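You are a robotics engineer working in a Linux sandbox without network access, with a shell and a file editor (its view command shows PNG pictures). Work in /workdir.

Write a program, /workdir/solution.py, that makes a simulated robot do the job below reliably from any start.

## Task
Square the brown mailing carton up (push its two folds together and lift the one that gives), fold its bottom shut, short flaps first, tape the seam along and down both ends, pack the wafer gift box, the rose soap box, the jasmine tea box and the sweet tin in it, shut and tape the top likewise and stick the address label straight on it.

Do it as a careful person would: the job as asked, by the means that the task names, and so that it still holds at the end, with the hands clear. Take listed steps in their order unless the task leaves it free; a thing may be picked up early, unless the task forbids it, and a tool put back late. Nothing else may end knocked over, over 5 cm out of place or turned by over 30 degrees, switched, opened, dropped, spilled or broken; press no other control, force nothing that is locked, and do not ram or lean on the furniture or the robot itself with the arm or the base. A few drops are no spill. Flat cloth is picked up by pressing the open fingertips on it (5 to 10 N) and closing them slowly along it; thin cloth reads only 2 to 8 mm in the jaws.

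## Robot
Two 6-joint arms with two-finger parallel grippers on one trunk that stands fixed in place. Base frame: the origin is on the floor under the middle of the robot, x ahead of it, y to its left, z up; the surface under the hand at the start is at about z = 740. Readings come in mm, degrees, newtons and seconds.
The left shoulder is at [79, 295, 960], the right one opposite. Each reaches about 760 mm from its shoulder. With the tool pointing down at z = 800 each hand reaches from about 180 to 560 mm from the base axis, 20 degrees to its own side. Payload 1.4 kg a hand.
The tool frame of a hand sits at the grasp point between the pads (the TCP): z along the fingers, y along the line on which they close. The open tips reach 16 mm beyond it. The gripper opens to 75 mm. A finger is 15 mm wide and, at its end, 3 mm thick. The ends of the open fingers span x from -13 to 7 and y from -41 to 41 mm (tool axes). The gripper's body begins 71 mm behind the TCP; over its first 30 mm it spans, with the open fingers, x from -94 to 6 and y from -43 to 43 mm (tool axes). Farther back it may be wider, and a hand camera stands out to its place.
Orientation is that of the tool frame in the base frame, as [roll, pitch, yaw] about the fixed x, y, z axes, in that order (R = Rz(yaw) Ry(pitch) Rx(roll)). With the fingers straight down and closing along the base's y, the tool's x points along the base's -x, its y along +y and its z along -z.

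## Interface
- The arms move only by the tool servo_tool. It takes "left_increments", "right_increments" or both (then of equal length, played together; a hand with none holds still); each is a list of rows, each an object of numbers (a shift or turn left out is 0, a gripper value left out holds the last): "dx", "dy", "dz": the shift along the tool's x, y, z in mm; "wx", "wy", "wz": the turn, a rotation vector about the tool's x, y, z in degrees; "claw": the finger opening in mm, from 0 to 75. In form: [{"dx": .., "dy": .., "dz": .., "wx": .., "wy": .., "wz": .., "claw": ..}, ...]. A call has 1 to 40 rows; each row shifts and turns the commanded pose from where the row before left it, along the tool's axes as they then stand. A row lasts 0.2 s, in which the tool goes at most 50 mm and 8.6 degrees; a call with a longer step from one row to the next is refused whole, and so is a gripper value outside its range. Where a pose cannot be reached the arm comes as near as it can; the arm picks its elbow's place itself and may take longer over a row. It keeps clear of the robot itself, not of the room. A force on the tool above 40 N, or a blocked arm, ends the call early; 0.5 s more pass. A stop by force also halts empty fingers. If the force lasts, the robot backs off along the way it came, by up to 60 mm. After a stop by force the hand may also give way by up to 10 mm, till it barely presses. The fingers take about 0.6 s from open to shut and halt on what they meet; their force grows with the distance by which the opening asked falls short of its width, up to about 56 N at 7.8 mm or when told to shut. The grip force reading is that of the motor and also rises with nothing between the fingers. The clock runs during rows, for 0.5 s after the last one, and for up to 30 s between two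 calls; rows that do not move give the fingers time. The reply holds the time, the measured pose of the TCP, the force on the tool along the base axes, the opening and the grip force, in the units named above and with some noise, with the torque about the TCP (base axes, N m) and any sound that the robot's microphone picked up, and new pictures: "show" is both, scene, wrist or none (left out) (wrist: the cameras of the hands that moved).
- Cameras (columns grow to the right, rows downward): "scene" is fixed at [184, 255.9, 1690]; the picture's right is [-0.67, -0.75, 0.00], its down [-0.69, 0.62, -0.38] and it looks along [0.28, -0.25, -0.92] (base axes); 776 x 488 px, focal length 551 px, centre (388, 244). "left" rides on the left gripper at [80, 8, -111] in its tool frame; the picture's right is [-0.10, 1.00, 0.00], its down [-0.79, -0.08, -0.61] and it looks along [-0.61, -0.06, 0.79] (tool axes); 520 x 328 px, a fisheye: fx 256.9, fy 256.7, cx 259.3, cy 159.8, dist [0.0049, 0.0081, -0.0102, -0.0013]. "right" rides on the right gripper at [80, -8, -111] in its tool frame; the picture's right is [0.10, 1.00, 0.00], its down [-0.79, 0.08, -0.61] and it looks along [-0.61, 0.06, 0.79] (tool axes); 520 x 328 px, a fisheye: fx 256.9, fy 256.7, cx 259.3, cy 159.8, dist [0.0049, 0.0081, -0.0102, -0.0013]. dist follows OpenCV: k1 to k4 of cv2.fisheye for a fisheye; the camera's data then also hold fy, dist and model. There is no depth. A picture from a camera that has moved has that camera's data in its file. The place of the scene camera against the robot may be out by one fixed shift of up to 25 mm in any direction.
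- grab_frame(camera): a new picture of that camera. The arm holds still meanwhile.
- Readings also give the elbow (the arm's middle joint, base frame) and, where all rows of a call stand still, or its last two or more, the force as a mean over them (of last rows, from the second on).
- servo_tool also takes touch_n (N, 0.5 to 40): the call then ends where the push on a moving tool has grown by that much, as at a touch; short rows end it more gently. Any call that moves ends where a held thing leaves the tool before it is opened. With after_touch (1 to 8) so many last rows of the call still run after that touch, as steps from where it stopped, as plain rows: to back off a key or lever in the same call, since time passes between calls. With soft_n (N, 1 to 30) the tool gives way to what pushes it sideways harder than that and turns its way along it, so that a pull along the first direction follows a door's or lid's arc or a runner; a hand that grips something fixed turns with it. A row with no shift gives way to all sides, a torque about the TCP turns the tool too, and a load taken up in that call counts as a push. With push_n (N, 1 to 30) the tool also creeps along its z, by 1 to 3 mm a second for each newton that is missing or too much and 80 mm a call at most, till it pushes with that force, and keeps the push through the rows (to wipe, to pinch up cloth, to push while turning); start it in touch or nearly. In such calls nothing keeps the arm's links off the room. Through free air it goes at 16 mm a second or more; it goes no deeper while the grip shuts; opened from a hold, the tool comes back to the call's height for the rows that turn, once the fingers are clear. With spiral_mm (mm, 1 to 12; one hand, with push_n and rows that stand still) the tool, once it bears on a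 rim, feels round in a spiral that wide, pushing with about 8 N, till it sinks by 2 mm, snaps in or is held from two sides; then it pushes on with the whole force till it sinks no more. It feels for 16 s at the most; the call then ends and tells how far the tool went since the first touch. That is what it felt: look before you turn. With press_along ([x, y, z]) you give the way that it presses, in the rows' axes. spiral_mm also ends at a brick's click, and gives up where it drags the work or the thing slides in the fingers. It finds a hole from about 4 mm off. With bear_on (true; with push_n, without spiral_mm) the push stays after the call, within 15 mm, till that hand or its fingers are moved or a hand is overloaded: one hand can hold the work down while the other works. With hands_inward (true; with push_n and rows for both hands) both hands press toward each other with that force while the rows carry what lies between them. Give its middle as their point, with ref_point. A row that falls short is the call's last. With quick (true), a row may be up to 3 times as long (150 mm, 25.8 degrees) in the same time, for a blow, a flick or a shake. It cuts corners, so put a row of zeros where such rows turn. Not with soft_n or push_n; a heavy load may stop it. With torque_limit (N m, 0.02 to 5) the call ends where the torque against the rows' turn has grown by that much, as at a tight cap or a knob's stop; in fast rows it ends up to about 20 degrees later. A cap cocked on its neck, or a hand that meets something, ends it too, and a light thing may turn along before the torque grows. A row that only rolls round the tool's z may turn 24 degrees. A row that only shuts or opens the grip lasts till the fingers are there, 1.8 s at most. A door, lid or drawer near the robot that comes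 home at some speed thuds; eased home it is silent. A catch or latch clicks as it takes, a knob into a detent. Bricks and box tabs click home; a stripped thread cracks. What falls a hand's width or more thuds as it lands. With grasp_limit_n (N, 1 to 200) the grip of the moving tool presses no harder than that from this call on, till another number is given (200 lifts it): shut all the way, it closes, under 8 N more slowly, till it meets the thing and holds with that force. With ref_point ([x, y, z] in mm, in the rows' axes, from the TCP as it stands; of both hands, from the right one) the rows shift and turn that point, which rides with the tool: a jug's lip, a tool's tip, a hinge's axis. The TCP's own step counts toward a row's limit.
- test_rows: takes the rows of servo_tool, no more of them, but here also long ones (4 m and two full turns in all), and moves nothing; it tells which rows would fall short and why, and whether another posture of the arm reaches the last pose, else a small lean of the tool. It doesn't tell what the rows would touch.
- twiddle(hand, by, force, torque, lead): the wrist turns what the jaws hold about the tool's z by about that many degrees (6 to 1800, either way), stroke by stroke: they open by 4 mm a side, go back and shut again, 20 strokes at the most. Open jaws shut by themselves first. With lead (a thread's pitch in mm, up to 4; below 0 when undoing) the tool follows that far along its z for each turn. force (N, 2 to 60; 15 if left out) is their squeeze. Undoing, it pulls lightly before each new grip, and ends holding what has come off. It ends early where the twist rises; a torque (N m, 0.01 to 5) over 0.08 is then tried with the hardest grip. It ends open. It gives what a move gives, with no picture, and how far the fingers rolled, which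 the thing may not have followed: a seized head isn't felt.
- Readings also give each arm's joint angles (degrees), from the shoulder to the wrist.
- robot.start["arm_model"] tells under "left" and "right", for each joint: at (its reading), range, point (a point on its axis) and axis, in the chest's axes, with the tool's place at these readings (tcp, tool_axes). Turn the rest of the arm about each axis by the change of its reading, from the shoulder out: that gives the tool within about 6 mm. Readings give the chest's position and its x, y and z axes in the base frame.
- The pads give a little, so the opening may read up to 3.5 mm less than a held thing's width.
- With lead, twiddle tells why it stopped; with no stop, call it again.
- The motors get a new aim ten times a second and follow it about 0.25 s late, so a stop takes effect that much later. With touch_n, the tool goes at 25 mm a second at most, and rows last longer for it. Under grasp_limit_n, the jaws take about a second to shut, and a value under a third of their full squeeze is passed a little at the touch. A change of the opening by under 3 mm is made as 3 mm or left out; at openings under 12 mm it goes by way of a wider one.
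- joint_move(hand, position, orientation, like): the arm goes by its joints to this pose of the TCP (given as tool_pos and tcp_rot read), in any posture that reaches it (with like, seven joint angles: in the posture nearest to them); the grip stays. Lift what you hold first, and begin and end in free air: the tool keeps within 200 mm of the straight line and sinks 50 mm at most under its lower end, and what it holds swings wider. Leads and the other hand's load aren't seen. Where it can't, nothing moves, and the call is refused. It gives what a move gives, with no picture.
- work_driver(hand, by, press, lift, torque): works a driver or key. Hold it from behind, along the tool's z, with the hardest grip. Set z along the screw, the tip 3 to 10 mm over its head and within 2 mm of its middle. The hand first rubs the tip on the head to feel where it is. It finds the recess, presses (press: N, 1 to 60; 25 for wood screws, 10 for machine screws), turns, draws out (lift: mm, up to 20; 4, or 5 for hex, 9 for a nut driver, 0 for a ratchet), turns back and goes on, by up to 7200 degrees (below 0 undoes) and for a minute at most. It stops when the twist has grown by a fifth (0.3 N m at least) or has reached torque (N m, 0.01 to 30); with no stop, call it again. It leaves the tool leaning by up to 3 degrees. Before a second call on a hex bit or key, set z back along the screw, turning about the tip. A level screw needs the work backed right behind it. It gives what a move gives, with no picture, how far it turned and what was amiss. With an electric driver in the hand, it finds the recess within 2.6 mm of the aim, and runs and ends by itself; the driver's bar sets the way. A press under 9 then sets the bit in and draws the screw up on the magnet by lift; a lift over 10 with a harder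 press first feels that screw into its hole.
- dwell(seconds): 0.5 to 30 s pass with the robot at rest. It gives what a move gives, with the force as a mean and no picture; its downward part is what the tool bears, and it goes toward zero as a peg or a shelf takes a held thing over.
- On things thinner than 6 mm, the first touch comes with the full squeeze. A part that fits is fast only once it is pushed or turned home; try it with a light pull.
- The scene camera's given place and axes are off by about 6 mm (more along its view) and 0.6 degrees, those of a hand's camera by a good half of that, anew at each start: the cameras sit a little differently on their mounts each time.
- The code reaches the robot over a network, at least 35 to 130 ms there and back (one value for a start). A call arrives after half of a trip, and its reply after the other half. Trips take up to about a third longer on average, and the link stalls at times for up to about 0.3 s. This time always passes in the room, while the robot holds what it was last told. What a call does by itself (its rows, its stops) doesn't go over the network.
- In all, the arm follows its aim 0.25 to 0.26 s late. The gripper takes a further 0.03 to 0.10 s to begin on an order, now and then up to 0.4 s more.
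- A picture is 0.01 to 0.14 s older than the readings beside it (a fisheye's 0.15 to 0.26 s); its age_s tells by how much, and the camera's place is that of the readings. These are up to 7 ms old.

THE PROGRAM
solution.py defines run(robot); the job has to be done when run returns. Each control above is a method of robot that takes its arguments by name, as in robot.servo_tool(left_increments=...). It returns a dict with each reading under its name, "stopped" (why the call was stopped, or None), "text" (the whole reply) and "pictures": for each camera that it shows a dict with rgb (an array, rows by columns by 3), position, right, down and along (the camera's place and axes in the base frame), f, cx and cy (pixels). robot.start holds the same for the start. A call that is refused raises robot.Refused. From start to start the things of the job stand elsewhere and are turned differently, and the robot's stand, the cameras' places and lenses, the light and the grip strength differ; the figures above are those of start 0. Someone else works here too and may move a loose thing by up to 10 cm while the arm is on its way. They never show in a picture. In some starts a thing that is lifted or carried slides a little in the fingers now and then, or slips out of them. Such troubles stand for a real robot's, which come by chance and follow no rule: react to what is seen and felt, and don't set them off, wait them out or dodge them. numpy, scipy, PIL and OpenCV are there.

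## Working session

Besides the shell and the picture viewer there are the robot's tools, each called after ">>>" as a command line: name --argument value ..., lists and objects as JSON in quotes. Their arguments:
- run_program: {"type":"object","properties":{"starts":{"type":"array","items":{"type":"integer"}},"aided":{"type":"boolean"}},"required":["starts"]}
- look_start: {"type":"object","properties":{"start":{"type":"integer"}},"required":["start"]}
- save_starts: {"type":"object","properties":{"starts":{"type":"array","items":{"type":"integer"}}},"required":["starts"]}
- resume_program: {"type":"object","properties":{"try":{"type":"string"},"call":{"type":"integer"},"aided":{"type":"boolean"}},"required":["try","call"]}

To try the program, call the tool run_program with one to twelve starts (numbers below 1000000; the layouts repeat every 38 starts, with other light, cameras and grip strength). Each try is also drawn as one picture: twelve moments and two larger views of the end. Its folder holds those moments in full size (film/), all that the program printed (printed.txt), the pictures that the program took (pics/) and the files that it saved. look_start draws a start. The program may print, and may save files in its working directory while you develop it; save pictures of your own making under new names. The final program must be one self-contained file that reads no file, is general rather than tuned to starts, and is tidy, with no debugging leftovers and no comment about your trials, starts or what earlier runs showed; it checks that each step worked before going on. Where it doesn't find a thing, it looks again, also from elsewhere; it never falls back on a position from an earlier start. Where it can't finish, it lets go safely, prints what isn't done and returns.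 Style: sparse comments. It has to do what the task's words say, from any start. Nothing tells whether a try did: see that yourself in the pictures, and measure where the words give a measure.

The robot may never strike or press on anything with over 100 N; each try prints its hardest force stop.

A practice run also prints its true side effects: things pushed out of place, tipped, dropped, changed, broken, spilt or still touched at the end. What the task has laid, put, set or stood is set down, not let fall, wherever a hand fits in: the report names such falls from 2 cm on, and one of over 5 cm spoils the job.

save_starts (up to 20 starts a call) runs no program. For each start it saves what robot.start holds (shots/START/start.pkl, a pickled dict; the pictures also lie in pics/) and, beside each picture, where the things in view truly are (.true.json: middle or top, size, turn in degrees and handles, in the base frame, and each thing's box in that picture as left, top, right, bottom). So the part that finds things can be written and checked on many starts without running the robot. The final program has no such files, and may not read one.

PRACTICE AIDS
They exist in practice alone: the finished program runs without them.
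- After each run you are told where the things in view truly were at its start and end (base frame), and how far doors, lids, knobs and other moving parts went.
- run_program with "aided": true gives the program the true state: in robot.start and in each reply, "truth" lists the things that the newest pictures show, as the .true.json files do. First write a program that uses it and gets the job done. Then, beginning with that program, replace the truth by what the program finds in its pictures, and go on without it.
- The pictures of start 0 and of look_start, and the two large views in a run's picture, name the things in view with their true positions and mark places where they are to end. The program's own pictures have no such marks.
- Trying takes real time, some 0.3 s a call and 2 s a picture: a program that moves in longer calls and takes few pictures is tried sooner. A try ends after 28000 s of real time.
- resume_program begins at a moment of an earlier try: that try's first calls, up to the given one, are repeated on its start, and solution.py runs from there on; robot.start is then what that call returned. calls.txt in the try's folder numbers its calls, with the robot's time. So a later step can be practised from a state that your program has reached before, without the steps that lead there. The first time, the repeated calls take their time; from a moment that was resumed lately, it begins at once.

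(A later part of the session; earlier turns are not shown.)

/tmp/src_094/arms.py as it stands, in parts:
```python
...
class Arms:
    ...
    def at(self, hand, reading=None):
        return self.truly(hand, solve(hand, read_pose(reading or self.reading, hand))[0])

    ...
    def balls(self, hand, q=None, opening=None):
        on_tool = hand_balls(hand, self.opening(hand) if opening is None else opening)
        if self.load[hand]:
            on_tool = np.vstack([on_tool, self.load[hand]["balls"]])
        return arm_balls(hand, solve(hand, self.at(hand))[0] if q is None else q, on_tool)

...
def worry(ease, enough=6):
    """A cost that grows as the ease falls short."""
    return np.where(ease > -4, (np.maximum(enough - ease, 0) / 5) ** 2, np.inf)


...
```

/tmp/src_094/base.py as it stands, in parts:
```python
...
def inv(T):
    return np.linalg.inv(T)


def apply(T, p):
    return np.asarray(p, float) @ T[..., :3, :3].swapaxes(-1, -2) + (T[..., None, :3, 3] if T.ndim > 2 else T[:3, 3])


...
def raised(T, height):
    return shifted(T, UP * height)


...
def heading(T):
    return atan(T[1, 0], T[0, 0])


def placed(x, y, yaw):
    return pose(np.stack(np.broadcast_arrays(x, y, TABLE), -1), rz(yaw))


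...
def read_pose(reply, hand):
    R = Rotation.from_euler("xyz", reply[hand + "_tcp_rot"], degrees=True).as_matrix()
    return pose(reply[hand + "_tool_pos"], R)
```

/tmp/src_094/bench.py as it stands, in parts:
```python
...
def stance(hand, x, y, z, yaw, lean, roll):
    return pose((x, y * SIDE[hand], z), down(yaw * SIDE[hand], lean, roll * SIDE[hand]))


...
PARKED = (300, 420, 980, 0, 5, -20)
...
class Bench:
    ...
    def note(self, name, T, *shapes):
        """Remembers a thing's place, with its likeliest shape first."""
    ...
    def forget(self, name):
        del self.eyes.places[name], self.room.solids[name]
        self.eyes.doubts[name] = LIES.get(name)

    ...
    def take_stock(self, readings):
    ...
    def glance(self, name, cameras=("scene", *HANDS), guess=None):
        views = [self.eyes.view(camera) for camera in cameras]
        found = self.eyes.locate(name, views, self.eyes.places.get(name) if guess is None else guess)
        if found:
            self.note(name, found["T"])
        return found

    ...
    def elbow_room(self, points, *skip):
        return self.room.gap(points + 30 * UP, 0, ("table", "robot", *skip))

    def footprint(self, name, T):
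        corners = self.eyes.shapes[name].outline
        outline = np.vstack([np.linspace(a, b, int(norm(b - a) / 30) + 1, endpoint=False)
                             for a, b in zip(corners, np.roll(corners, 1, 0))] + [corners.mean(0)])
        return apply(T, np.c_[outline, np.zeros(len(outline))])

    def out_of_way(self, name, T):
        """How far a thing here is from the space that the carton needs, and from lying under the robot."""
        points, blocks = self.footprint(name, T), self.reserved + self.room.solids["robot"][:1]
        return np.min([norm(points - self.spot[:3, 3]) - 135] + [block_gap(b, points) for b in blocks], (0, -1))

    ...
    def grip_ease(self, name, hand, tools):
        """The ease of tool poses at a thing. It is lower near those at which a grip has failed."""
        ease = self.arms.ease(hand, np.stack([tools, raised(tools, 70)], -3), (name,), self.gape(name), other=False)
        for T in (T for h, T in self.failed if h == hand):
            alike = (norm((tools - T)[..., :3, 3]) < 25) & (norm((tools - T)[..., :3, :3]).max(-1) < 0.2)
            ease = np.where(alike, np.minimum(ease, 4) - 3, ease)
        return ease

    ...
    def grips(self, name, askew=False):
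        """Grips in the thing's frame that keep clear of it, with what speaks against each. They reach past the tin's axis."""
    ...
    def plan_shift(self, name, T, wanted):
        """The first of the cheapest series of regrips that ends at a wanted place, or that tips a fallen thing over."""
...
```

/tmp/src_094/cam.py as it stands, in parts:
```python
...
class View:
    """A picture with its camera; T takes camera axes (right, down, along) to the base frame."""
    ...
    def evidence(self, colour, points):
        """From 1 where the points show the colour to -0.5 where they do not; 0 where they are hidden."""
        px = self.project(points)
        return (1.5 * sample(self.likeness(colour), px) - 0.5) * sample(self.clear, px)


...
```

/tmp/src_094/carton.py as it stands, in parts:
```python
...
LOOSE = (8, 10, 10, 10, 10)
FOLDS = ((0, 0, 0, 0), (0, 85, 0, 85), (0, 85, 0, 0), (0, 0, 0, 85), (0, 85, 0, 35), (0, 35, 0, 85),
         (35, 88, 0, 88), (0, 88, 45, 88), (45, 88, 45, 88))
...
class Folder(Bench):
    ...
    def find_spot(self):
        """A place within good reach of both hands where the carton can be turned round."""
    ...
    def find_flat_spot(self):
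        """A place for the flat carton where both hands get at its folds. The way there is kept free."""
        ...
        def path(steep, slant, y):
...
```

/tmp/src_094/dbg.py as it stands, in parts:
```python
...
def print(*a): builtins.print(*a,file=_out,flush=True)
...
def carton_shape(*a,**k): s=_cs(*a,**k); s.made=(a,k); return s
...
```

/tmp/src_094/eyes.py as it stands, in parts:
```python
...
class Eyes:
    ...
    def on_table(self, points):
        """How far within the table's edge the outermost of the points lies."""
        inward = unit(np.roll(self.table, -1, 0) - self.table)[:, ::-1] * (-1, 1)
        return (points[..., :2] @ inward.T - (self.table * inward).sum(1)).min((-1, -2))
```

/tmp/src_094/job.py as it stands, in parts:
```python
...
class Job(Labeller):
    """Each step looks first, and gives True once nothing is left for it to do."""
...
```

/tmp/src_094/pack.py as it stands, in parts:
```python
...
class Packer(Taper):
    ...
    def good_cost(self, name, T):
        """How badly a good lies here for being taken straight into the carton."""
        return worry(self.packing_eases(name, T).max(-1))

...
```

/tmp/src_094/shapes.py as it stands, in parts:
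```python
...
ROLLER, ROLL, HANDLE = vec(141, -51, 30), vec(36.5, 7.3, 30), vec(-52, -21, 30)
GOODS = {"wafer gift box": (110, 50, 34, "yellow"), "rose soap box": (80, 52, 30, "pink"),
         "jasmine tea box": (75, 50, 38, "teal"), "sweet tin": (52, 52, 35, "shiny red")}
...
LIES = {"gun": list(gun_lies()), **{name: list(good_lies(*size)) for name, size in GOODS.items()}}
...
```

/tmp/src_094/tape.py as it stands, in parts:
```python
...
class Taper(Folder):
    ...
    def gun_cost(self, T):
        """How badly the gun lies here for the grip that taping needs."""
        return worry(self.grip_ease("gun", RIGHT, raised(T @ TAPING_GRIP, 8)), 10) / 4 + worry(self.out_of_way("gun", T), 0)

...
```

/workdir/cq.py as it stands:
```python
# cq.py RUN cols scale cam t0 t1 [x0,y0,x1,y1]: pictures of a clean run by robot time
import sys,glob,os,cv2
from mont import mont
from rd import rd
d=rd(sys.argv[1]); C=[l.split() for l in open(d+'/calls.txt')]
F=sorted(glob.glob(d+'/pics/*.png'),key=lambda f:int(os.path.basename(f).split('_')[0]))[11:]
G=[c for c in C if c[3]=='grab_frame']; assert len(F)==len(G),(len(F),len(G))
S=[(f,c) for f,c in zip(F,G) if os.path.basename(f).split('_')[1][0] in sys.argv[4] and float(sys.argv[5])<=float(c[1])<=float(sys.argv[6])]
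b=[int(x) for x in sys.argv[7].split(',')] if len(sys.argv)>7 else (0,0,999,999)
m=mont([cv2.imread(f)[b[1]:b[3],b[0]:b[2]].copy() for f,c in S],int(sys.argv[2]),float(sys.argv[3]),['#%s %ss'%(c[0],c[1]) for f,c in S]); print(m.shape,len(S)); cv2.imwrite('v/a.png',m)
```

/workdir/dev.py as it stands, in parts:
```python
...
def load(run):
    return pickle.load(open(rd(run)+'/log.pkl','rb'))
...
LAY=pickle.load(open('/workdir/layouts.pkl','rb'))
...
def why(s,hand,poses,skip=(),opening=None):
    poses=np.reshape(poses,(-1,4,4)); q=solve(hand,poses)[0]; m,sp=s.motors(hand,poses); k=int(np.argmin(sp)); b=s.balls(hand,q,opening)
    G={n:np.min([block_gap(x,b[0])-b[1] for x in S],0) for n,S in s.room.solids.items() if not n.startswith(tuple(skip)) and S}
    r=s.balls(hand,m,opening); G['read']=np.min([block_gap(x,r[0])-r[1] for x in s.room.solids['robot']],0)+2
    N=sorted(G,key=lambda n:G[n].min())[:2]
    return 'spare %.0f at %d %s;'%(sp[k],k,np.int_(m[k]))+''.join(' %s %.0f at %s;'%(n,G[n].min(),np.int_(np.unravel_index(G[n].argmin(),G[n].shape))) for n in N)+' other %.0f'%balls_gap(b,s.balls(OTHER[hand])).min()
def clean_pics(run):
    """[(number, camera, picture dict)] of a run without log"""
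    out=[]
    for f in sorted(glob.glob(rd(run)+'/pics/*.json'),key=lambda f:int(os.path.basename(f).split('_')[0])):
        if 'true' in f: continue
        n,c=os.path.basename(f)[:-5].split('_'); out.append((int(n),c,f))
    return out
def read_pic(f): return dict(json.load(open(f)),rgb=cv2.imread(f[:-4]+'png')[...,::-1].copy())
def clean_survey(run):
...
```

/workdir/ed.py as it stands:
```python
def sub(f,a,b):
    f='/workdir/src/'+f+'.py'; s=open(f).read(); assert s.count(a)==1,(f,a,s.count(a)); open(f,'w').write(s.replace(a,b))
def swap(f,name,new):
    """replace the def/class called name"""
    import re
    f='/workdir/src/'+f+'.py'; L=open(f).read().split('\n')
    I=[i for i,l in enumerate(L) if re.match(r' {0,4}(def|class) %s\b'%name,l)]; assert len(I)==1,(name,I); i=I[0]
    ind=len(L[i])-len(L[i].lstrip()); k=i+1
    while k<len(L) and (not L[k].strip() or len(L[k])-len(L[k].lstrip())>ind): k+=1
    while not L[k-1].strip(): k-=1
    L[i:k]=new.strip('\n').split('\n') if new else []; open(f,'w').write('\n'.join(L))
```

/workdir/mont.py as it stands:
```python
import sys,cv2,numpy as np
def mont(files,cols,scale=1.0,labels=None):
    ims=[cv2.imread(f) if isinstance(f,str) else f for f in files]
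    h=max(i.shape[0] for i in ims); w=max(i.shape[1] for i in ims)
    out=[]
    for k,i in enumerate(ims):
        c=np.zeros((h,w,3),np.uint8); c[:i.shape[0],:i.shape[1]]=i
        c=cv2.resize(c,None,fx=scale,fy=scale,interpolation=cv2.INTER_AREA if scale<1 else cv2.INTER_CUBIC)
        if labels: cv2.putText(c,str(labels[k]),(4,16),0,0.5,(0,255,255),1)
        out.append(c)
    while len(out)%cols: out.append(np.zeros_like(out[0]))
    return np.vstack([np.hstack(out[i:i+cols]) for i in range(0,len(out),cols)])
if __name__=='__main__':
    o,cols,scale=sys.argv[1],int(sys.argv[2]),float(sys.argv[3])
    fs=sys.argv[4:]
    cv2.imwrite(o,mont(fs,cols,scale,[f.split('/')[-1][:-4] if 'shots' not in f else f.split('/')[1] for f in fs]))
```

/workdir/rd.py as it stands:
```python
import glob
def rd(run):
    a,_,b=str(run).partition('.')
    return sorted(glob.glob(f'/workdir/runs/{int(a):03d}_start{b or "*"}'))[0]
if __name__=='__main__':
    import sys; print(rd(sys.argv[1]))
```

```bash
cd /workdir && cat dev.py; cat runs/094_start77430/pics/001_left.json; echo; cat runs/094_start77430/pics/007_scene.json; cat sv3.py; cat src/dbg.py | head -70
```

```text
import pickle,json,glob,os,sys
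from mont import mont
from rd import rd
for _f in open('/workdir/order.txt').read().split():
    exec(compile(open(f'/workdir/src/{_f}.py').read(),f'src/{_f}.py','exec'))
np.set_printoptions(precision=1,suppress=True,linewidth=170)
def box_edges(c,size,yaw):
    P=np.array([[x,y,z] for x in(-1,1) for y in(-1,1) for z in(-1,1)])*np.array(size)/2
    P=P@rz(yaw).T+c
    return [(P[i],P[j]) for i in range(8) for j in range(i) if bin(i^j).count('1')==1]
def draw(v,edges,scale=2,img=None,col=(255,0,255),T=None):
    if img is None: img=cv2.resize(v.rgb[...,::-1],None,fx=scale,fy=scale,interpolation=cv2.INTER_CUBIC)
    for a,b in edges:
        p=(v.project(np.linspace(a,b,12),T)+0.5)*scale-0.5
        cv2.polylines(img,[np.round(np.clip(p,-1e4,1e4)*16).astype(np.int32)],False,col,1,cv2.LINE_AA,4)
    return img
def truth0(s):
    T={}
    for c in ['scene','left','right']:
        for t in json.load(open(f'/workdir/shots/{s%38}/pics/000_{c}.true.json'))['things']: T[t['name']]=t
    return T
def load(run):
    return pickle.load(open(rd(run)+'/log.pkl','rb'))
def rectify(v,F,x0,x1,y0,y1,k=3,grid=20):
    xs=np.arange(x0,x1,1/k); ys=np.arange(y1,y0,-1/k)
    X,Y=np.meshgrid(xs,ys); p=v.project(apply(F,np.stack([X,Y,0*X],-1))).astype(np.float32)
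    im=cv2.remap(np.uint8(np.clip(v.rgb[...,::-1]*255,0,255)),p[...,0],p[...,1],cv2.INTER_CUBIC)
    if grid:
        for x in range(int(np.ceil(x0/grid))*grid,x1,grid):
            for y in range(int(np.ceil(y0/grid))*grid,y1,grid): cv2.circle(im,(int((x-x0)*k),int((y1-y)*k)),1,(255,255,0),-1)
            cv2.putText(im,str(x),(int((x-x0)*k)-8,10),0,.35,(255,255,0))
        for y in range(int(np.ceil(y0/grid))*grid,y1,grid): cv2.putText(im,str(y),(0,int((y1-y)*k)+4),0,.35,(255,255,0))
    return im
def overlay(v,parts,poses,edges=None,scale=2,others=()):
    im=np.uint8(np.clip(v.rgb[...,::-1]*255*(0.75+0.25*v.clear[...,None])+(1-v.clear[...,None])*vec(40,0,0),0,255))
    im=cv2.resize(im,None,fx=scale,fy=scale,interpolation=cv2.INTER_CUBIC)
    E=visible_edges(v,parts,poses,others)
    for p,o in zip(v.pixels(E[3]),E[5]): cv2.circle(im,tuple(np.int32(((p+.5)*scale-.5)*16)),20,(255,0,255) if o else (255,255,0),-1,cv2.LINE_AA,4)
    if edges is not None:
        for p in v.pixels(edges[3]): cv2.circle(im,tuple(np.int32(((p+.5)*scale-.5)*16)),14,(0,255,0),-1,cv2.LINE_AA,4)
    return im
LAY=pickle.load(open('/workdir/layouts.pkl','rb'))
def bare(s=None):
    class F: start=pickle.load(open('/workdir/shots/0/start.pkl','rb'))
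    a=Arms(F,Room())
    if s is not None: a.room.solids.update({n:SHAPES[n].blocks(T) for n,T in LAY[s].items() if n not in('table','flat carton')})
    return a
def job_at(run,k):
    """Job with the state at call k, and that moment's views."""
    L=load(run); n=max(i for i in range(k+1) if L[i] and 'left_tool_pos' in L[i]); r=dict(L[n]); r['pictures']=dict(r.get('pictures') or {})
    for x in L[n+1:]:
        if 'left_tool_pos' in x: break
        r['pictures'].update(x['pictures'])
    class R: start=r
    j=Job(R); st=L[k]['state']
    for n,o in dict(job=j,arms=j.arms,room=j.room,eyes=j.eyes).items(): o.__dict__.update(st.get(n,{}))
    j.eyes.shapes.update({n:LIES[n][i] for n,i in st.get('lies',{}).items()})
    if st.get('shape'):
        (a,kw),an=st['shape']; j.eyes.shapes['carton']=carton_shape(*a,**kw); j.eyes.shapes['carton'].angles=an
    return j,{c:j.eyes.view(c) for c in r['pictures']}
def gaps(j,h,n=4):
    b=j.arms.balls(h); G=[(float(g.min()),name,int(g.argmin())) for name,S in j.room.solids.items() for g in [np.min([block_gap(x,b[0])-b[1] for x in S],0)]]
    return [(round(g),name,i) for g,name,i in sorted(G)[:n]], np.int_(solve(h,j.arms.at(h))[0])
def true_carton(L,k,S):
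    for i in sorted(range(len(L)),key=lambda i:abs(i-k-.4)):
        for t in (L[i] or {}).get('truth') or []:
            if L[i].get('pictures') and t['name'].endswith('carton inside'):
                return placed(*t['top'][:2],heading(S)+wrap(t['yaw']+90-heading(S),180))
def fingers(run,calls,hands=HANDS,z0=0):
    L=load(run); j=job_at(run,calls[0])[0]
    for k in calls:
        if 'left_tool_pos' not in L[k]: continue
        S=L[k]['state']['eyes']['places']['carton']; C=true_carton(L,k,S)
        for h in hands:
            T=inv(C)@j.arms.at(h,L[k]); o=L[k][h+'_opening']/2+2
            print(k,h[0],'tips',apply(T,(-2,o,16))-UP*z0,apply(T,(-2,-o,16))-UP*z0,'y',np.int_(100*T[:3,1]),'z',np.int_(100*T[:3,2]),'carton off',(inv(S)@C)[:2,3])
def surveyed(run):
    L=load(run); j,V=job_at(run,5); return j,[V['scene']]+[j.eyes.view(h,r) for r in L[1:5] for h in HANDS]
def tipsof(run,ks,end):
    L=load(run); j=job_at(run,ks[0])[0]; S=j.eyes.places['carton']
    for k in ks:
        def tip(h,s): return np.int_(np.round(apply(inv(S)@j.arms.at(h,L[k]),(-2,s*(L[k][h+'_opening']/2+2),16))-UP*RIM[end]))
        if 't' in L[k]: print(k,'L',tip(LEFT,1),tip(LEFT,-1),'R',tip(RIGHT,1),tip(RIGHT,-1),'F',*[np.int_(S[:3,:3].T@L[k][h+'_contact_force']) for h in HANDS])
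        else: print(k,*['%s=%d'%(''.join(w[0] for w in t['name'].split()[3:]),t['now']) for t in L[k]['truth'] if 'now' in t and end in t['name']])
def why(s,hand,poses,skip=(),opening=None):
    poses=np.reshape(poses,(-1,4,4)); q=solve(hand,poses)[0]; m,sp=s.motors(hand,poses); k=int(np.argmin(sp)); b=s.balls(hand,q,opening)
    G={n:np.min([block_gap(x,b[0])-b[1] for x in S],0) for n,S in s.room.solids.items() if not n.startswith(tuple(skip)) and S}
    r=s.balls(hand,m,opening); G['read']=np.min([block_gap(x,r[0])-r[1] for x in s.room.solids['robot']],0)+2
    N=sorted(G,key=lambda n:G[n].min())[:2]
    return 'spare %.0f at %d %s;'%(sp[k],k,np.int_(m[k]))+''.join(' %s %.0f at %s;'%(n,G[n].min(),np.int_(np.unravel_index(G[n].argmin(),G[n].shape))) for n in N)+' other %.0f'%balls_gap(b,s.balls(OTHER[hand])).min()
def clean_pics(run):
    """[(number, camera, picture dict)] of a run without log"""
    out=[]
    for f in sorted(glob.glob(rd(run)+'/pics/*.json'),key=lambda f:int(os.path.basename(f).split('_')[0])):
        if 'true' in f: continue
        n,c=os.path.basename(f)[:-5].split('_'); out.append((int(n),c,f))
    return out
def read_pic(f): return dict(json.load(open(f)),rgb=cv2.imread(f[:-4]+'png')[...,::-1].copy())
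def clean_survey(run):
    s=int(run.split('.')[1]); st=pickle.load(open(f'/workdir/shots/{s}/start.pkl','rb')); Q=[p for p in clean_pics(run) if p[0]]
    mount={h:inv(read_pose(st,h))@View(st['pictures'][h]).T for h in HANDS}; R=[]
    for k in range(4):
        r=dict(st,pictures={})
        for h in HANDS:
            p=r['pictures'][h]=read_pic([q for q in Q if q[1]==h][k][2]); T=View(p).T@inv(mount[h])
            r[h+'_tool_pos']=T[:3,3]; r[h+'_tcp_rot']=Rotation.from_matrix(T[:3,:3]).as_euler('xyz',degrees=True)
        R.append(r)
    R[-1]['pictures']['scene']=read_pic([q for q in Q if q[1]=='scene'][0][2])
    class F: start=st
    j=Job(F); j.arms.reading=R[-1]
    return j,R
{"position": [192.4, 171.6, 1061.7], "right": [0.2666, 0.9638, -0.0001], "down": [0.761, -0.2104, 0.6137], "along": [0.5915, -0.1637, -0.7895], "f": 256.9, "cx": 259.3, "cy": 159.8, "fy": 256.7, "dist": [0.0049, 0.0081, -0.0102, -0.0013], "model": "fisheye", "age_s": 0.201}
{"position": [169.7, -37.3, 1871.3], "right": [-0.2042, -0.9789, 0.0], "down": [-0.9566, 0.1996, -0.2123], "along": [0.2078, -0.0434, -0.9772], "f": 566.3, "cx": 388.0, "cy": 244.0, "age_s": 0.037}# scene agreement after the survey: sv3.py part [starts]
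exec(open('dev.py').read())
import builtins,re
part=int(sys.argv[1]); lines=[]
def print(*a): lines.append(' '.join(map(str,a)))
runs={}
for d in sorted(glob.glob('runs/0[6789]*_start*')+glob.glob('runs/1*_start*')):
    s=int(d.split('start')[1].split('_')[0]); r='%d.%d'%(int(d[5:8]),s)
    if int(d[5:8])>=68 and os.path.exists(d+'/out.txt') and re.search(r'^#4 \S*survey',open(d+'/out.txt').read(),re.M) and os.path.exists(d+'/log.pkl'): runs[s]=r
os.makedirs('/tmp/sv',exist_ok=True)
for s,r in sorted(runs.items())[part::2] if part<2 else runs.items():
    if len(sys.argv)>2 and str(s) not in sys.argv[2:]: continue
    f='/tmp/sv/%d.pkl'%s
    if not os.path.exists(f): pickle.dump([{k:v for k,v in x.items() if k!='state'} for x in load(r)[:6]],open(f,'wb'))
    L=pickle.load(open(f,'rb')); R=[dict(x,pictures=dict(x['pictures'])) for x in L[0:5]]; R[-1]['pictures'].update(L[5]['pictures'])
    class F: start=L[0]
    j=Job(F); j.arms.reading=R[-1]; lines.clear()
    try: j.take_stock(R)
    except Trouble as t: builtins.print(r,'TROUBLE',t); continue
    e={n:int(norm((j.eyes.places[n]-T)[:2,3])) if n in j.eyes.places else 999 for n,T in LAY[s%38].items() if n!='table'}
    parts,P=zip(*j.eyes.others(None)); V=[j.eyes.view('scene',R[k]) for k in (0,-1)]
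    _,n,sh=fit(V,parts,lambda x:np.array(P),[0],[1],(2,))
    builtins.print('%d:%.2f'%(s,sh),*['%s=%d'%(n[:4],v) for n,v in e.items() if v>(25 if n=='leaflet' else 9)],end=' | ',flush=True)

import pickle,builtins,base64,traceback,time,copy
_out=open('out.txt','w')
def print(*a): builtins.print(*a,file=_out,flush=True)
np.set_printoptions(precision=1,suppress=True,linewidth=170)
STATE=None
TRUTH={}
def short(n): return n.replace('brown mailing carton','c')
class Proxy:
    def __init__(s,r):
        s.r=r; s.start=r.start; s.Refused=r.Refused; s.log=[]; s.job=None; s.quiet=False
    def snap(s):
        j=s.job
        if j is None: return None
        return copy.deepcopy({n:{k:v for k,v in o.__dict__.items() if k not in('robot','room','arms','eyes','reading','shapes','doubts','take_stock','glance','survey')} for n,o in parts(j).items()}|dict(lies={n:LIES[n].index(j.eyes.shapes[n]) for n in LIES},doubts=[n for n in LIES if len(j.eyes.doubts.get(n) or ())>1],shape=(j.eyes.shapes['carton'].made,j.eyes.shapes['carton'].angles) if 'carton' in j.eyes.shapes else None))
    def note(s,r):
        s.log.append(dict(r))
        if r.get('pictures') and r.get('truth'):
            f={short(t['name']):t for t in r['truth']}; TRUTH.update(f)
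            for t in f.values(): t['call']=len(s.log)-1
            print('    T',' '.join('%s=%d'%(''.join(w[0] for w in n.split()[1:]),t['now']) for n,t in sorted(f.items()) if 'now' in t),*['%s %s %s %s;'%(n[:8],np.int_(t.get('centre',t.get('top'))),t.get('yaw'),t.get('tilt','')) for n,t in f.items() if n in WATCH])
    def __getattr__(s,name):
        def call(**k):
            if s.log and s.log[-1] is not None: s.log[-1].setdefault('state',s.snap())
            r=getattr(s.r,name)(**k)
            if name=='servo_tool':
                st=[f.name for f in traceback.extract_stack() if f.name not in('call','send','move','go','run','main','<lambda>','attempt')][-2:]
                for h in HANDS:
                    if h+'_increments' in k:
                        print('#%d'%len(s.log),'/'.join(st),h[0],'t',r['t'],np.int_(np.round(r[h+'_tool_pos'])),'e',np.int_(np.round(vec(*r[h+'_tool_pos'])-s.job.arms.aim[h][:3,3])),'F',vec(*(r.get(h+'_mean force') or r[h+'_contact_force'])),'op',r[h+'_opening'])
            extra=[l[:220] for l in r['text'].split('\n') if l and not l.startswith(('left_','right_','chest','t:','left joints','right joints','stops so far')) and 'png' not in l]
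            if extra: print('  TEXT',extra)
            s.note(r); gun_report(s.job,r)
            return r
        return call
WATCH=['c inside']
def parts(j): return dict(job=j,**{n:getattr(j,n) for n in('arms','room','eyes') if hasattr(j,n)})
def mark(name):
    P.log[-1]['state']=P.snap(); print('=== %s at call %d%s'%(name,len(P.log)-1,'' if 't' in P.log[-1] else ' (no readings)'))
def pic(*cams):
    for c in cams: P.grab_frame(camera=c)
def run(robot):
    global P
    P=Proxy(robot)
    st=pickle.loads(base64.b64decode(STATE)) if STATE else None
    if st: P.log=[None]*st['n']; P.start=dict(st['reading'],**robot.start); TRUTH.update(st['truth'])
    P.note(P.start)
    j=P.job=Job(P)
    if st:
        for n,o in parts(j).items(): o.__dict__.update(st['state'].get(n,{}))
        j.eyes.shapes.update({n:LIES[n][i] for n,i in st['state'].get('lies',{}).items()}); j.eyes.doubts.update({n:LIES[n] for n in LIES if n in st['state'].get('doubts',()) or n not in j.eyes.places})
        if st['state'].get('shape'):
            (a,k),an=st['state']['shape']; j.eyes.shapes['carton']=carton_shape(*a,**k); j.eyes.shapes['carton'].angles=an
    try: main(j)
    except Exception: print(traceback.format_exc()[-1500:])
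    finally:
        mark('end'); pickle.dump(P.log,open('log.pkl','wb'))
VERB=[False]; LOUD=[]
_ease=Arms.ease
def ease(s,hand,poses,skip=(),opening=None,other=True):
    v=_ease(s,hand,poses,skip,opening,other)
    if VERB[0] and np.ndim(v)==0:
        q,sp=solve(hand,np.reshape(poses,(-1,4,4))); k=int(np.argmin(sp)); b=s.balls(hand,q,opening)
        G={n:np.min([block_gap(x,b[0])-b[1] for x in S],0) for n,S in s.room.solids.items() if n not in skip and S}
        n=min(G,key=lambda n:G[n].min())
        print('      ease %s %.0f: spare %.0f at %d %s; %s %.0f at %s; other %.0f'%(hand,v,sp[k],k,np.int_(q[k]),n,G[n].min(),np.int_(np.unravel_index(G[n].argmin(),G[n].shape)),balls_gap(b,s.balls(OTHER[hand])).min() if other else 999))
    return v
Arms.ease=ease
_choose=choose
def choose(options,rate,what,enough=6):
```

>>> save_starts --starts '[77430,23515,58542]'

```text
shots/77430: start.pkl, pics/000_scene.true.json, pics/000_right.true.json, pics/000_left.true.json
shots/23515: start.pkl, pics/000_scene.true.json, pics/000_right.true.json, pics/000_left.true.json
shots/58542: start.pkl, pics/000_scene.true.json, pics/000_right.true.json, pics/000_left.true.json
```

```bash
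cd /workdir && export OMP_NUM_THREADS=1 && cat > /tmp/h.py <<'E'
exec(open('dev.py').read())
import time,resource,faulthandler
faulthandler.dump_traceback_later(240,exit=True)
def mem(): return resource.getrusage(resource.RUSAGE_SELF).ru_maxrss//1024
j,R=clean_survey(sys.argv[1]); t=time.time()
j.take_stock([j.robot.start]+R); print('stock',time.time()-t,mem())
for name,T in list(j.eyes.places.items()): j.note(name,T); print(name,T[:3,3],heading(T))
j.find_spot(); j.find_flat_spot(); print('spots',time.time()-t,mem(),j.spot[:2,3],j.flat_spot[:2,3])
for name in LIES:
    def cost(T):
        later = j.gun_cost(T) if name == "gun" else j.good_cost(name, T)
        return worry(j.out_of_way(name, T), 0) + np.minimum(later, 0.6)
    if j.out_of_way(name,j.eyes.places[name])<-2:
        r=j.plan_shift(name,j.eyes.places[name],cost); print(name,r[0],r[1],time.time()-t,mem())
E
timeout 300 python3 - 94.77430 < /tmp/h.py 2>&1 | tail -50
```

```text
   flat carton [(189, 0.89, 57, 0)] [458 -69] 9 []
   flat carton [(1351, 0.89, 425, 0)] [435 -59] 9 []
   feeder [(511, 0.69, 245, 0), (240, 0.36, 155, 0), (234, 0.36, 212, 0)] [309 277] 2 []
   leaflet [(584, 0.69, 235, 0), (582, 0.69, 235, 0), (256, 0.36, 127, 0)] [798  24] 0 []
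   gun [(845, 0.88, 210, 0)] [ 410 -394] 11 []
   wafer gift box [(375, 0.8, 343, 0)] [621 362] -40 []
   rose soap box [(412, 0.92, 404, 0)] [611  -6] -50 []
   jasmine tea box [(239, 0.64, 381, 0), (239, 0.64, 376, 0), (239, 0.64, 378, 0)] [347 153] -10 []
   sweet tin [(232, 0.93, 365, 0)] [ 647 -119] 0 []
survey share 0.9059135039717564
stock 21.60515856742859 549
flat carton [432.6 -61.3 740. ] 10.112622081031832
feeder [308.8 278.3 740. ] 2.351653346718121
leaflet [795.2  21.3 740. ] 0.026054043206856177
gun [ 408.2 -395.7  740. ] 10.946380095212923
wafer gift box [622.2 359.4 740. ] -40.74225575564549
rose soap box [608.9  -9.6 740. ] -50.42019397219046
jasmine tea box [347.3 151.8 740. ] -3.5730888663286238
sweet tin [ 644.1 -122.3  740. ] -1.021417845129578
spots 22.092944622039795 549 [410. -50.] [420.   5.]
   shift rose soap box left  cost 0.5 [608  -9] -50 -> [ 275 -350] -80 z [ 0.8  0.  -0.6]
rose soap box 0.5378786120577115 left 23.121834754943848 549
```

```bash
cd /workdir && free -m; cat /sys/fs/cgroup/memory.max /sys/fs/cgroup/memory.peak /sys/fs/cgroup/memory.events 2>&1 | head -20; df -h /workdir /tmp | cat; du -sh runs; ls -la runs/094_start77430 runs/094_start33863 | head -30
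```

```text
               total        used        free      shared  buff/cache   available
Mem:            3984         390        3290          13         577        3593
Swap:              0           0           0
cat: /sys/fs/cgroup/memory.max: No such file or directory
cat: /sys/fs/cgroup/memory.peak: No such file or directory
cat: /sys/fs/cgroup/memory.events: No such file or directory
Filesystem      Size  Used Avail Use% Mounted on
/dev/vda        252G   39G   43G  48% /
/dev/vda        252G   39G   43G  48% /
35G	runs
runs/094_start33863:
total 1788
drwxr-xr-x   4 agent agent    4096 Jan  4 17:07 .
drwxr-xr-x 258 agent agent   12288 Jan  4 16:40 ..
-rw-r--r--   1 agent agent   15014 Jan  1  1970 calls.txt
drwxr-xr-x   2 agent agent    4096 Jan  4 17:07 film
-rw-r--r--   1 agent agent 1657508 Jan  1  1970 film.png
drwxr-xr-x   2 agent agent   20480 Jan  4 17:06 pics
-rw-r--r--   1 agent agent       0 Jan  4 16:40 printed.txt
-rw-r--r--   1 agent agent  113979 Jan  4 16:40 solution.py

runs/094_start77430:
total 1336
drwxr-xr-x   4 agent agent    4096 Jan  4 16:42 .
drwxr-xr-x 258 agent agent   12288 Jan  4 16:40 ..
-rw-r--r--   1 agent agent      97 Jan  1  1970 calls.txt
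drwxr-xr-x   2 agent agent    4096 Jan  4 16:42 film
-rw-r--r--   1 agent agent 1224167 Jan  1  1970 film.png
drwxr-xr-x   2 agent agent    4096 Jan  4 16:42 pics
-rw-r--r--   1 agent agent       0 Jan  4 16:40 printed.txt
-rw-r--r--   1 agent agent  113979 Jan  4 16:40 solution.py
```

```bash
cd /workdir && export OMP_NUM_THREADS=1 && cat > /tmp/m.py <<'E'
exec(open('dev.py').read())
import time,resource,tracemalloc,builtins
def mem(): return resource.getrusage(resource.RUSAGE_SELF).ru_maxrss//1024
builtins.print('base',mem())
def print(*a): pass
j,R=clean_survey(sys.argv[1]); t=time.time()
tracemalloc.start()
def wrapf(C,n):
    f=getattr(C,n)
    def g(s,*a,**k):
        tracemalloc.reset_peak(); c=tracemalloc.get_traced_memory()[0]; t=time.time(); r=f(s,*a,**k); builtins.print(n,a[0] if a and isinstance(a[0],str) else '',c>>20,tracemalloc.get_traced_memory()[1]>>20,mem(),'%.1fs'%(time.time()-t)); return r
    setattr(C,n,g)
for n in ('candidates','learn_flaws','learn_table','align_scene'): wrapf(Eyes,n)
wrapf(Bench,'plan_shift')
j.take_stock([j.robot.start]+R)
for name,T in list(j.eyes.places.items()): j.note(name,T)
j.find_spot(); j.find_flat_spot()
for name in LIES:
    def cost(T):
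        later = j.gun_cost(T) if name == "gun" else j.good_cost(name, T)
        return worry(j.out_of_way(name, T), 0) + np.minimum(later, 0.6)
    r=j.plan_shift(name,j.eyes.places[name],cost)
E
timeout 500 python3 - 94.77430 < /tmp/m.py 2>&1 | tail -50
```

```text
base 98
candidates flat carton 56 85 201 0.3s
learn_flaws  56 76 201 6.6s
candidates feeder 56 108 235 0.8s
candidates leaflet 56 405 565 7.9s
candidates gun 56 106 565 0.8s
candidates wafer gift box 56 86 565 0.4s
candidates rose soap box 56 86 565 0.4s
candidates jasmine tea box 56 86 565 0.4s
candidates sweet tin 56 84 565 0.2s
align_scene  20 69 565 0.3s
learn_flaws  56 167 565 12.4s
learn_table  57 79 565 0.1s
plan_shift gun 0 123 565 0.5s
plan_shift wafer gift box 0 50 565 1.2s
plan_shift rose soap box 0 43 565 1.3s
plan_shift jasmine tea box 0 43 565 1.4s
plan_shift sweet tin 0 96 565 5.4s
```

```bash
cd /workdir && export OMP_NUM_THREADS=1 && awk '{print $1,$2,$4}' runs/094_start58542/calls.txt | grep -n joint_move | head -4; awk '{print $1,$2,$4}' runs/094_start23515/calls.txt | grep joint_move | head -8; ls runs/094_start58542/film; python3 - <<'E'
import cv2,glob
from mont import mont
F=sorted(glob.glob('runs/094_start58542/film/*'))
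m=mont([cv2.imread(f) for f in F[-2:]],2,0.8,['','']); print(m.shape); cv2.imwrite('v/a.png',m)
E
```

```text
162:162 293.5 joint_move
163:163 294.5 joint_move
169:169 304.9 joint_move
170:170 305.9 joint_move
294 530.8 joint_move
295 531.5 joint_move
673 1142.7 joint_move
674 1143.5 joint_move
698 1169.2 joint_move
699 1170.0 joint_move
722 1194.3 joint_move
723 1195.0 joint_move
00_0s.png
01_27s.png
02_55s.png
03_81s.png
04_112s.png
05_151s.png
06_208s.png
07_266s.png
08_324s.png
09_351s.png
10_381s.png
11_412s.png
(320, 1024, 3)
```

```bash
cd /workdir && export OMP_NUM_THREADS=1 && python3 - <<'E'
from ed import sub
sub('eyes','''        return sum(view.evidence(colour, apply(poses, points[::thinning])).sum(1) for view in views for colour, points in shape.probes)
''','''        return np.concatenate([sum(view.evidence(colour, apply(batch, points[::thinning])).sum(1)
                                   for view in views for colour, points in shape.probes)
                               for batch in np.array_split(poses, len(poses) // 5000 + 1)])
''')
E
sed -n 140,175p runs/094_start58542/calls.txt | tr '\n' ';'; python3 cq.py 94.58542 2 0.9 slr 280 300
```

```text
140 246.4 s servo_tool;141 248.0 s servo_tool;142 251.4 s servo_tool;143 255.7 s servo_tool;144 258.5 s servo_tool;145 265.9 s servo_tool;146 266.1 s grab_frame;147 266.4 s grab_frame;148 267.9 s servo_tool;149 269.4 s servo_tool;150 270.6 s servo_tool;151 271.9 s servo_tool;152 273.1 s servo_tool;153 273.4 s grab_frame;154 275.0 s servo_tool;155 280.7 s servo_tool;156 281.9 s servo_tool;157 282.9 s servo_tool;158 284.9 s servo_tool;159 288.1 s servo_tool;160 289.2 s servo_tool;161 292.6 s servo_tool;162 293.5 s joint_move;163 294.5 s joint_move;164 294.9 s grab_frame;165 295.2 s grab_frame;166 295.5 s grab_frame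;167 302.9 s servo_tool;168 304.0 s servo_tool;169 304.9 s joint_move;170 305.9 s joint_move;171 306.3 s grab_frame;172 306.7 s grab_frame;173 307.0 s grab_frame;174 311.9 s servo_tool;175 312.9 s servo_tool;(878, 1396, 3) 3
```

View /workdir/v/a.png

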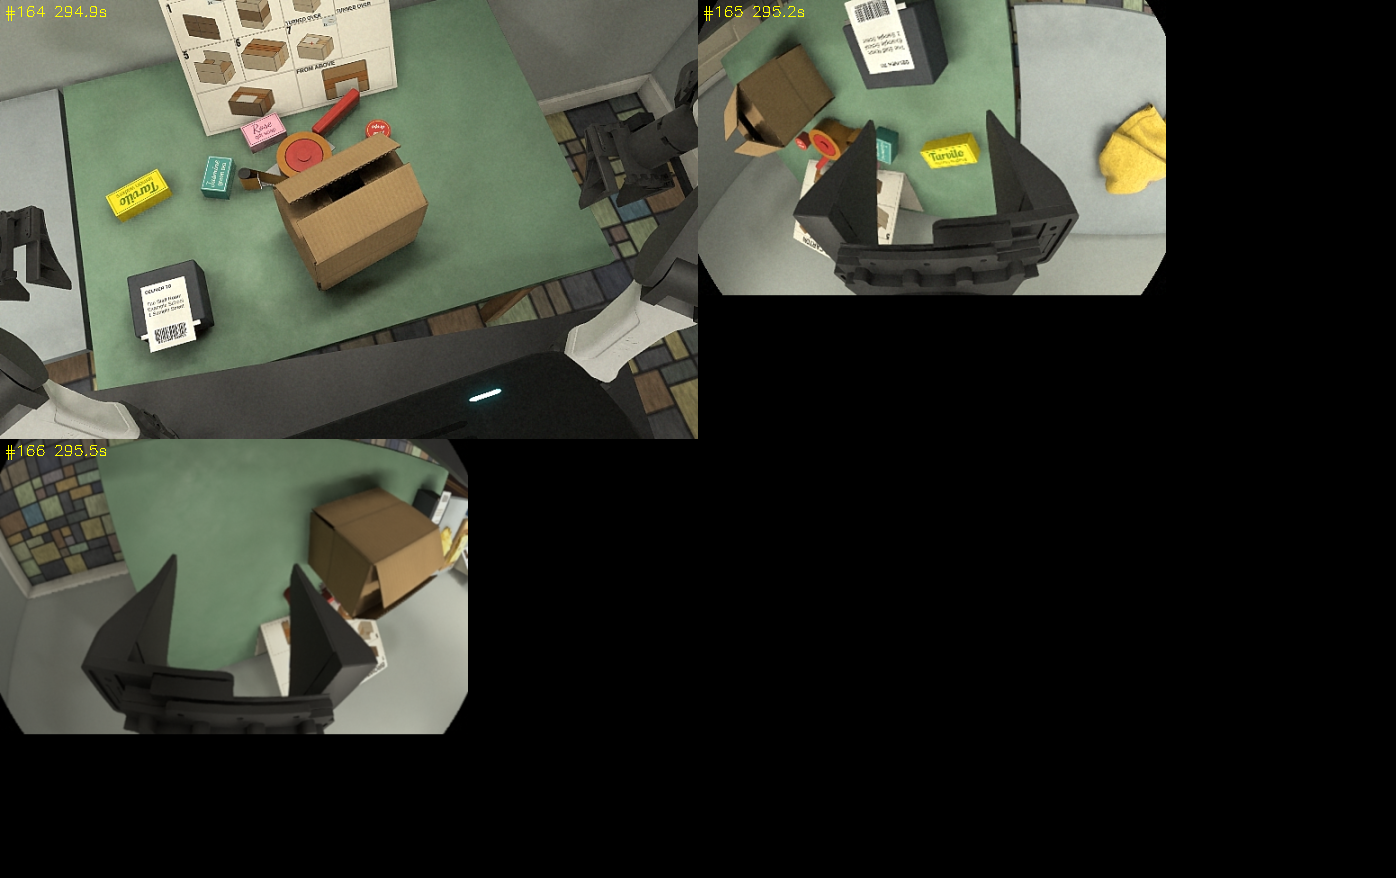

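```bash
cd /workdir && export OMP_NUM_THREADS=1 && cat >> dev.py <<'E'
def clean_state(run,t,surveyed=None):
    """Job of a clean run with the three pictures that were taken from robot time t on."""
    f='/tmp/cs_%s.pkl'%run; j,R=clean_survey(run)
    if not os.path.exists(f):
        j.take_stock([j.robot.start]+R); pickle.dump((j.arms.flaws,j.eyes.askew,j.eyes.gain,j.eyes.places,j.eyes.table),open(f,'wb'))
    j.arms.flaws,j.eyes.askew,j.eyes.gain,j.eyes.places,j.eyes.table=pickle.load(open(f,'rb'))
    for name,T in list(j.eyes.places.items()): j.note(name,T)
    j.homes['gun']=j.eyes.places['gun']; j.find_spot(); j.forget('flat carton')
    st=j.robot.start; mount={h:inv(read_pose(st,h))@View(st['pictures'][h]).T for h in HANDS}
    G=[c for c in (l.split() for l in open(rd(run)+'/calls.txt')) if c[3]=='grab_frame']; Q=[q for q,c in zip(clean_pics(run)[11:],G) if float(c[1])>=t]
    r=dict(st,pictures={c:read_pic([q for q in Q if q[1]==c][0][2]) for c in ('scene',*HANDS)})
    for h in HANDS:
        T=View(r['pictures'][h]).T@inv(mount[h]); r[h+'_tool_pos']=T[:3,3]; r[h+'_tcp_rot']=Rotation.from_matrix(T[:3,:3]).as_euler('xyz',degrees=True)
    j.arms.reading=r; j.arms.aim={h:j.arms.at(h) for h in HANDS}
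    return j
E
cat > /tmp/g.py <<'E'
exec(open('dev.py').read())
j=clean_state('94.58542',294)
j.note('carton',j.spot,carton_shape('bottom',FOLDS[-1],LOOSE)); j.glance('carton')
j.forget('gun')
for n in (*LIES,'feeder'): j.glance(n)
print({n:(np.int_(T[:2,3]),int(heading(T))) for n,T in j.eyes.places.items()})
T=j.eyes.places['gun']; print('handle',apply(T,HANDLE),'roller',apply(T,ROLLER))
for askew in (0,1):
  G,c=j.grips('gun',askew)
  for h in HANDS:
    e=j.grip_ease('gun',h,T@G)
    for k in np.argsort(-e)[:3]: print(askew,h,e[k],(T@G[k])[:3,2],why(j.arms,h,[T@G[k],raised(T@G[k],70)],('gun',),56))
E
python3 - < /tmp/g.py 2>&1 | tail -24
```

```text
   jasmine tea box [(458, 0.96, 408, 0)] [556 198] -15 []
   sweet tin [(261, 0.97, 392, 0)] [ 604 -135] 0 []
survey share 0.9190020505809979
   carton [(855, 0.84, 140, 0)] [401 -44] 20 [-1 53 88 50 86]
   gun [(168, 0.88, 45, 0), (63, 0.28, 11, 3), (45, 0.3, 18, 3)] [585  -2] 128 []
   wafer gift box [(143, 1.01, 94, 0)] [542 352] -66 []
   rose soap box [(56, 0.98, 46, 0), (0, 0.0, -44, 0)] [644  95] 107 []
   jasmine tea box [(89, 0.92, 96, 0)] [554 195] -15 []
   sweet tin [(43, 1.0, 64, 0)] [ 600 -135] -1 []
   feeder [(236, 0.89, 91, 0)] [307 294] 6 []
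{'feeder': (array([307, 294]), 6), 'leaflet': (array([782,  17]), 6), 'wafer gift box': (array([542, 352]), -66), 'rose soap box': (array([644,  95]), 107), 'jasmine tea box': (array([554, 195]), -15), 'sweet tin': (array([ 600, -135]), -1), 'carton': (array([401, -44]), 20), 'gun': (array([585,  -2]), 128)}
handle [634.1 -29.8 770. ] roller [536.1 139.1 770. ]
0 left -45.08486576825982 [ 0.3 -0.3 -0.9] spare -45 at 1 [-28  72  25  56  98  16]; robot 10 at [ 0 35]; table 11 at [0 0]; other 386
0 left -64.08446056408404 [ 0.  0. -1.] spare -64 at 1 [ -28   72   25   80   89 -161]; carton -3 at [ 1 10]; carton's inside 9 at [ 1 10]; other 391
0 left -83.46279438503865 [ 0.1 -0.2 -1. ] spare -83 at 1 [-30  72  25  68  93  16]; table 7 at [0 0]; robot 10 at [ 0 35]; other 388
0 right -62.86001811464077 [ 0.3 -0.3 -0.9] spare -63 at 1 [ 28  72  24  74 111  73]; carton -18 at [ 1 26]; carton's inside -12 at [ 1 26]; other 366
0 right -66.29113168005975 [ 0.  0. -1.] spare -66 at 1 [  29   72   24   78   86 -104]; carton's inside -28 at [ 1 10]; carton -23 at [1 9]; other 407
0 right -70.5149574923018 [ 0.1 -0.2 -1. ] spare -71 at 1 [24 72 24 76 98 70]; carton -20 at [ 1 26]; carton's inside -16 at [ 1 26]; other 378
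1 left -4.963742387703166 [ 0.4 -0.6 -0.7] spare -5 at 1 [-24  74  25  40 111  -1]; table 7 at [0 0]; robot 9 at [ 0 35]; other 424
1 left -9.225334875741657 [ 0.4 -0.5 -0.8] spare -9 at 1 [-25  73  25  43 107   6]; robot 9 at [ 0 35]; table 11 at [0 0]; other 406
1 left -12.176321663712041 [ 0.2 -0.7 -0.7] spare -12 at 1 [-21  75  25  41 122   0]; table 3 at [0 0]; rose soap box 6 at [0 4]; other 438
1 right 2.362184248020572 [ 0.5  0.  -0.9] spare 4 at 1 [25 66 36 43 99 52]; carton 5 at [ 1 26]; table 7 at [ 0 11]; other 394
1 right 1.3715253638157208 [ 0.3  0.3 -0.9] spare 1 at 1 [17 71 30 52 73 92]; sweet tin 3 at [ 0 18]; table 7 at [ 0 11]; other 406
1 right 1.1649055152785195 [ 0.2  0.6 -0.8] spare 9 at 1 [  20   64   42   44   56 -100]; table 2 at [0 0]; carton's inside 12 at [ 0 31]; other 452
```

```bash
cd /workdir && export OMP_NUM_THREADS=1 && cat > mc.py <<'E'
# share of random gun landings that plan_shift can deal with: mc.py part n
exec(open('dev.py').read())
import builtins,time
def print(*a): pass
class F: start=pickle.load(open('/workdir/shots/0/start.pkl','rb'))
def case(seed):
    rng=np.random.default_rng(seed); s=int(rng.integers(38)); j=Job(F)
    j.arms.reading=dict(F.start)
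    for h in HANDS:
        T=stance(h,*PARKED); j.arms.reading[h+'_tool_pos']=T[:3,3]; j.arms.reading[h+'_tcp_rot']=Rotation.from_matrix(T[:3,:3]).as_euler('xyz',degrees=True); j.arms.aim[h]=T
    j.eyes.table=LAY[s]['table']
    for n,T in LAY[s].items():
        if n!='table': j.note(n,T)
    j.find_spot(); j.forget('flat carton'); H=j.homes['gun']=j.eyes.places['gun']; j.forget('gun')
    end=('bottom','top')[rng.integers(2)]
    for n in GOODS:
        if end=='top' or j.out_of_way(n,j.eyes.places[n])<0: j.forget(n)
    j.note('carton',j.spot,carton_shape(end,(FOLDS[-1],(90,)*4)[rng.integers(2)]))
    k=int(rng.choice(4,p=(.5,.15,.15,.2))); j.eyes.shapes['gun']=LIES['gun'][k]
    while 1:
        a=rng.uniform(); c=a*H[:2,3]+(1-a)*apply(j.spot,(0,-100,0))[:2] if rng.uniform()<.5 else apply(j.spot,(0,-60,0))[:2]
        T=placed(*(c+rng.normal(size=2)*90),rng.uniform(-180,180)); p=j.footprint('gun',T)
        if j.elbow_room(p,'gun')>0 and j.eyes.on_table(apply(T,j.eyes.shapes['gun'].balls[3:4,:3]))>40: break
    j.note('gun',T)
    return j,s,end,k,T
if __name__=='__main__':
    part,n=map(int,sys.argv[1:3]); C=[]
    for seed in range(part,n,2):
        j,s,end,k,T=case(seed); t=time.time(); r=j.plan_shift('gun',T,j.gun_cost); C.append(r[0])
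        if r[0]==np.inf:
            e=[max(j.grip_ease('gun',h,T@j.grips('gun',a)[0]).max() for h in HANDS) for a in (0,1)]
            builtins.print(seed,s,end,'lie',k,'handle',np.int_(apply(T,j.eyes.shapes['gun'].holds[0])[:2]),'rel',np.int_(apply(inv(j.spot)@T,j.eyes.shapes['gun'].holds[0])[:2]),int(heading(T)),np.int_(e))
    C=np.array(C); builtins.print('inf',(C==np.inf).sum(),'>12',(C>12).sum(),'of',len(C))
E
(python3 mc.py 0 160 > /tmp/m0.txt 2>&1 & python3 mc.py 1 160 > /tmp/m1.txt 2>&1; wait); cat /tmp/m0.txt /tmp/m1.txt
```

```text
68 18 bottom lie 2 handle [ 631 -523] rel [   8 -507] 160 [-93 -49]
94 1 bottom lie 2 handle [ 211 -151] rel [-220  -27] -31 [-16  -3]
102 16 bottom lie 3 handle [ 650 -617] rel [  31 -615] 100 [-98  -2]
144 11 top lie 0 handle [ 533 -124] rel [  90 -111] -138 [-7 -4]
inf 4 >12 4 of 80
11 5 bottom lie 1 handle [ 510 -156] rel [  58 -134] 58 [-6  5]
13 34 top lie 3 handle [ 703 -351] rel [ 172 -383] 172 [-78 -18]
31 20 top lie 2 handle [ 231 -253] rel [-108  -83] -63 [-8 -5]
107 4 top lie 1 handle [ 677 -327] rel [ 156 -351] 176 [-62 -13]
inf 4 >12 4 of 80
```

```bash
cd /workdir && export OMP_NUM_THREADS=1 && sed -n 645,700p runs/094_start23515/calls.txt | sed 's/ s servo_tool//; s/ s grab_frame/g/' | tr '\n' ';'; python3 cq.py 94.23515 3 0.8 l 1110 1200
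```

```text
645 1110.2;646 1111.8;647 1114.3;648 1116.7;649 1116.8g;650 1116.8g;651 1116.9g;652 1120.0;653 1120.0g;654 1120.1g;655 1121.8;656 1122.8;657 1123.7;658 1125.1;659 1126.1;660 1127.0;661 1128.6;662 1129.3;663 1131.9;664 1135.8;665 1135.9g;666 1136.0g;667 1139.7;668 1139.7g;669 1139.8g;670 1139.8g;671 1140.7;672 1142.0;673 1142.7 s joint_move;674 1143.5 s joint_move;675 1143.6g;676 1143.7g;677 1143.7g;678 1146.8;679 1146.8g;680 1146.9g;681 1148.6;682 1149.6;683 1150.9;684 1152.5;685 1153.4;686 1155.0;687 1155.7;688 1158.3;689 1162.3;690 1162.3g;691 1162.4g;692 1166.1;693 1166.1g;694 1166.3g;695 1166.4g;696 1167.2;697 1168.5;698 1169.2 s joint_move;699 1170.0 s joint_move;700 1170.0g;(1048, 1248, 3) 11
```

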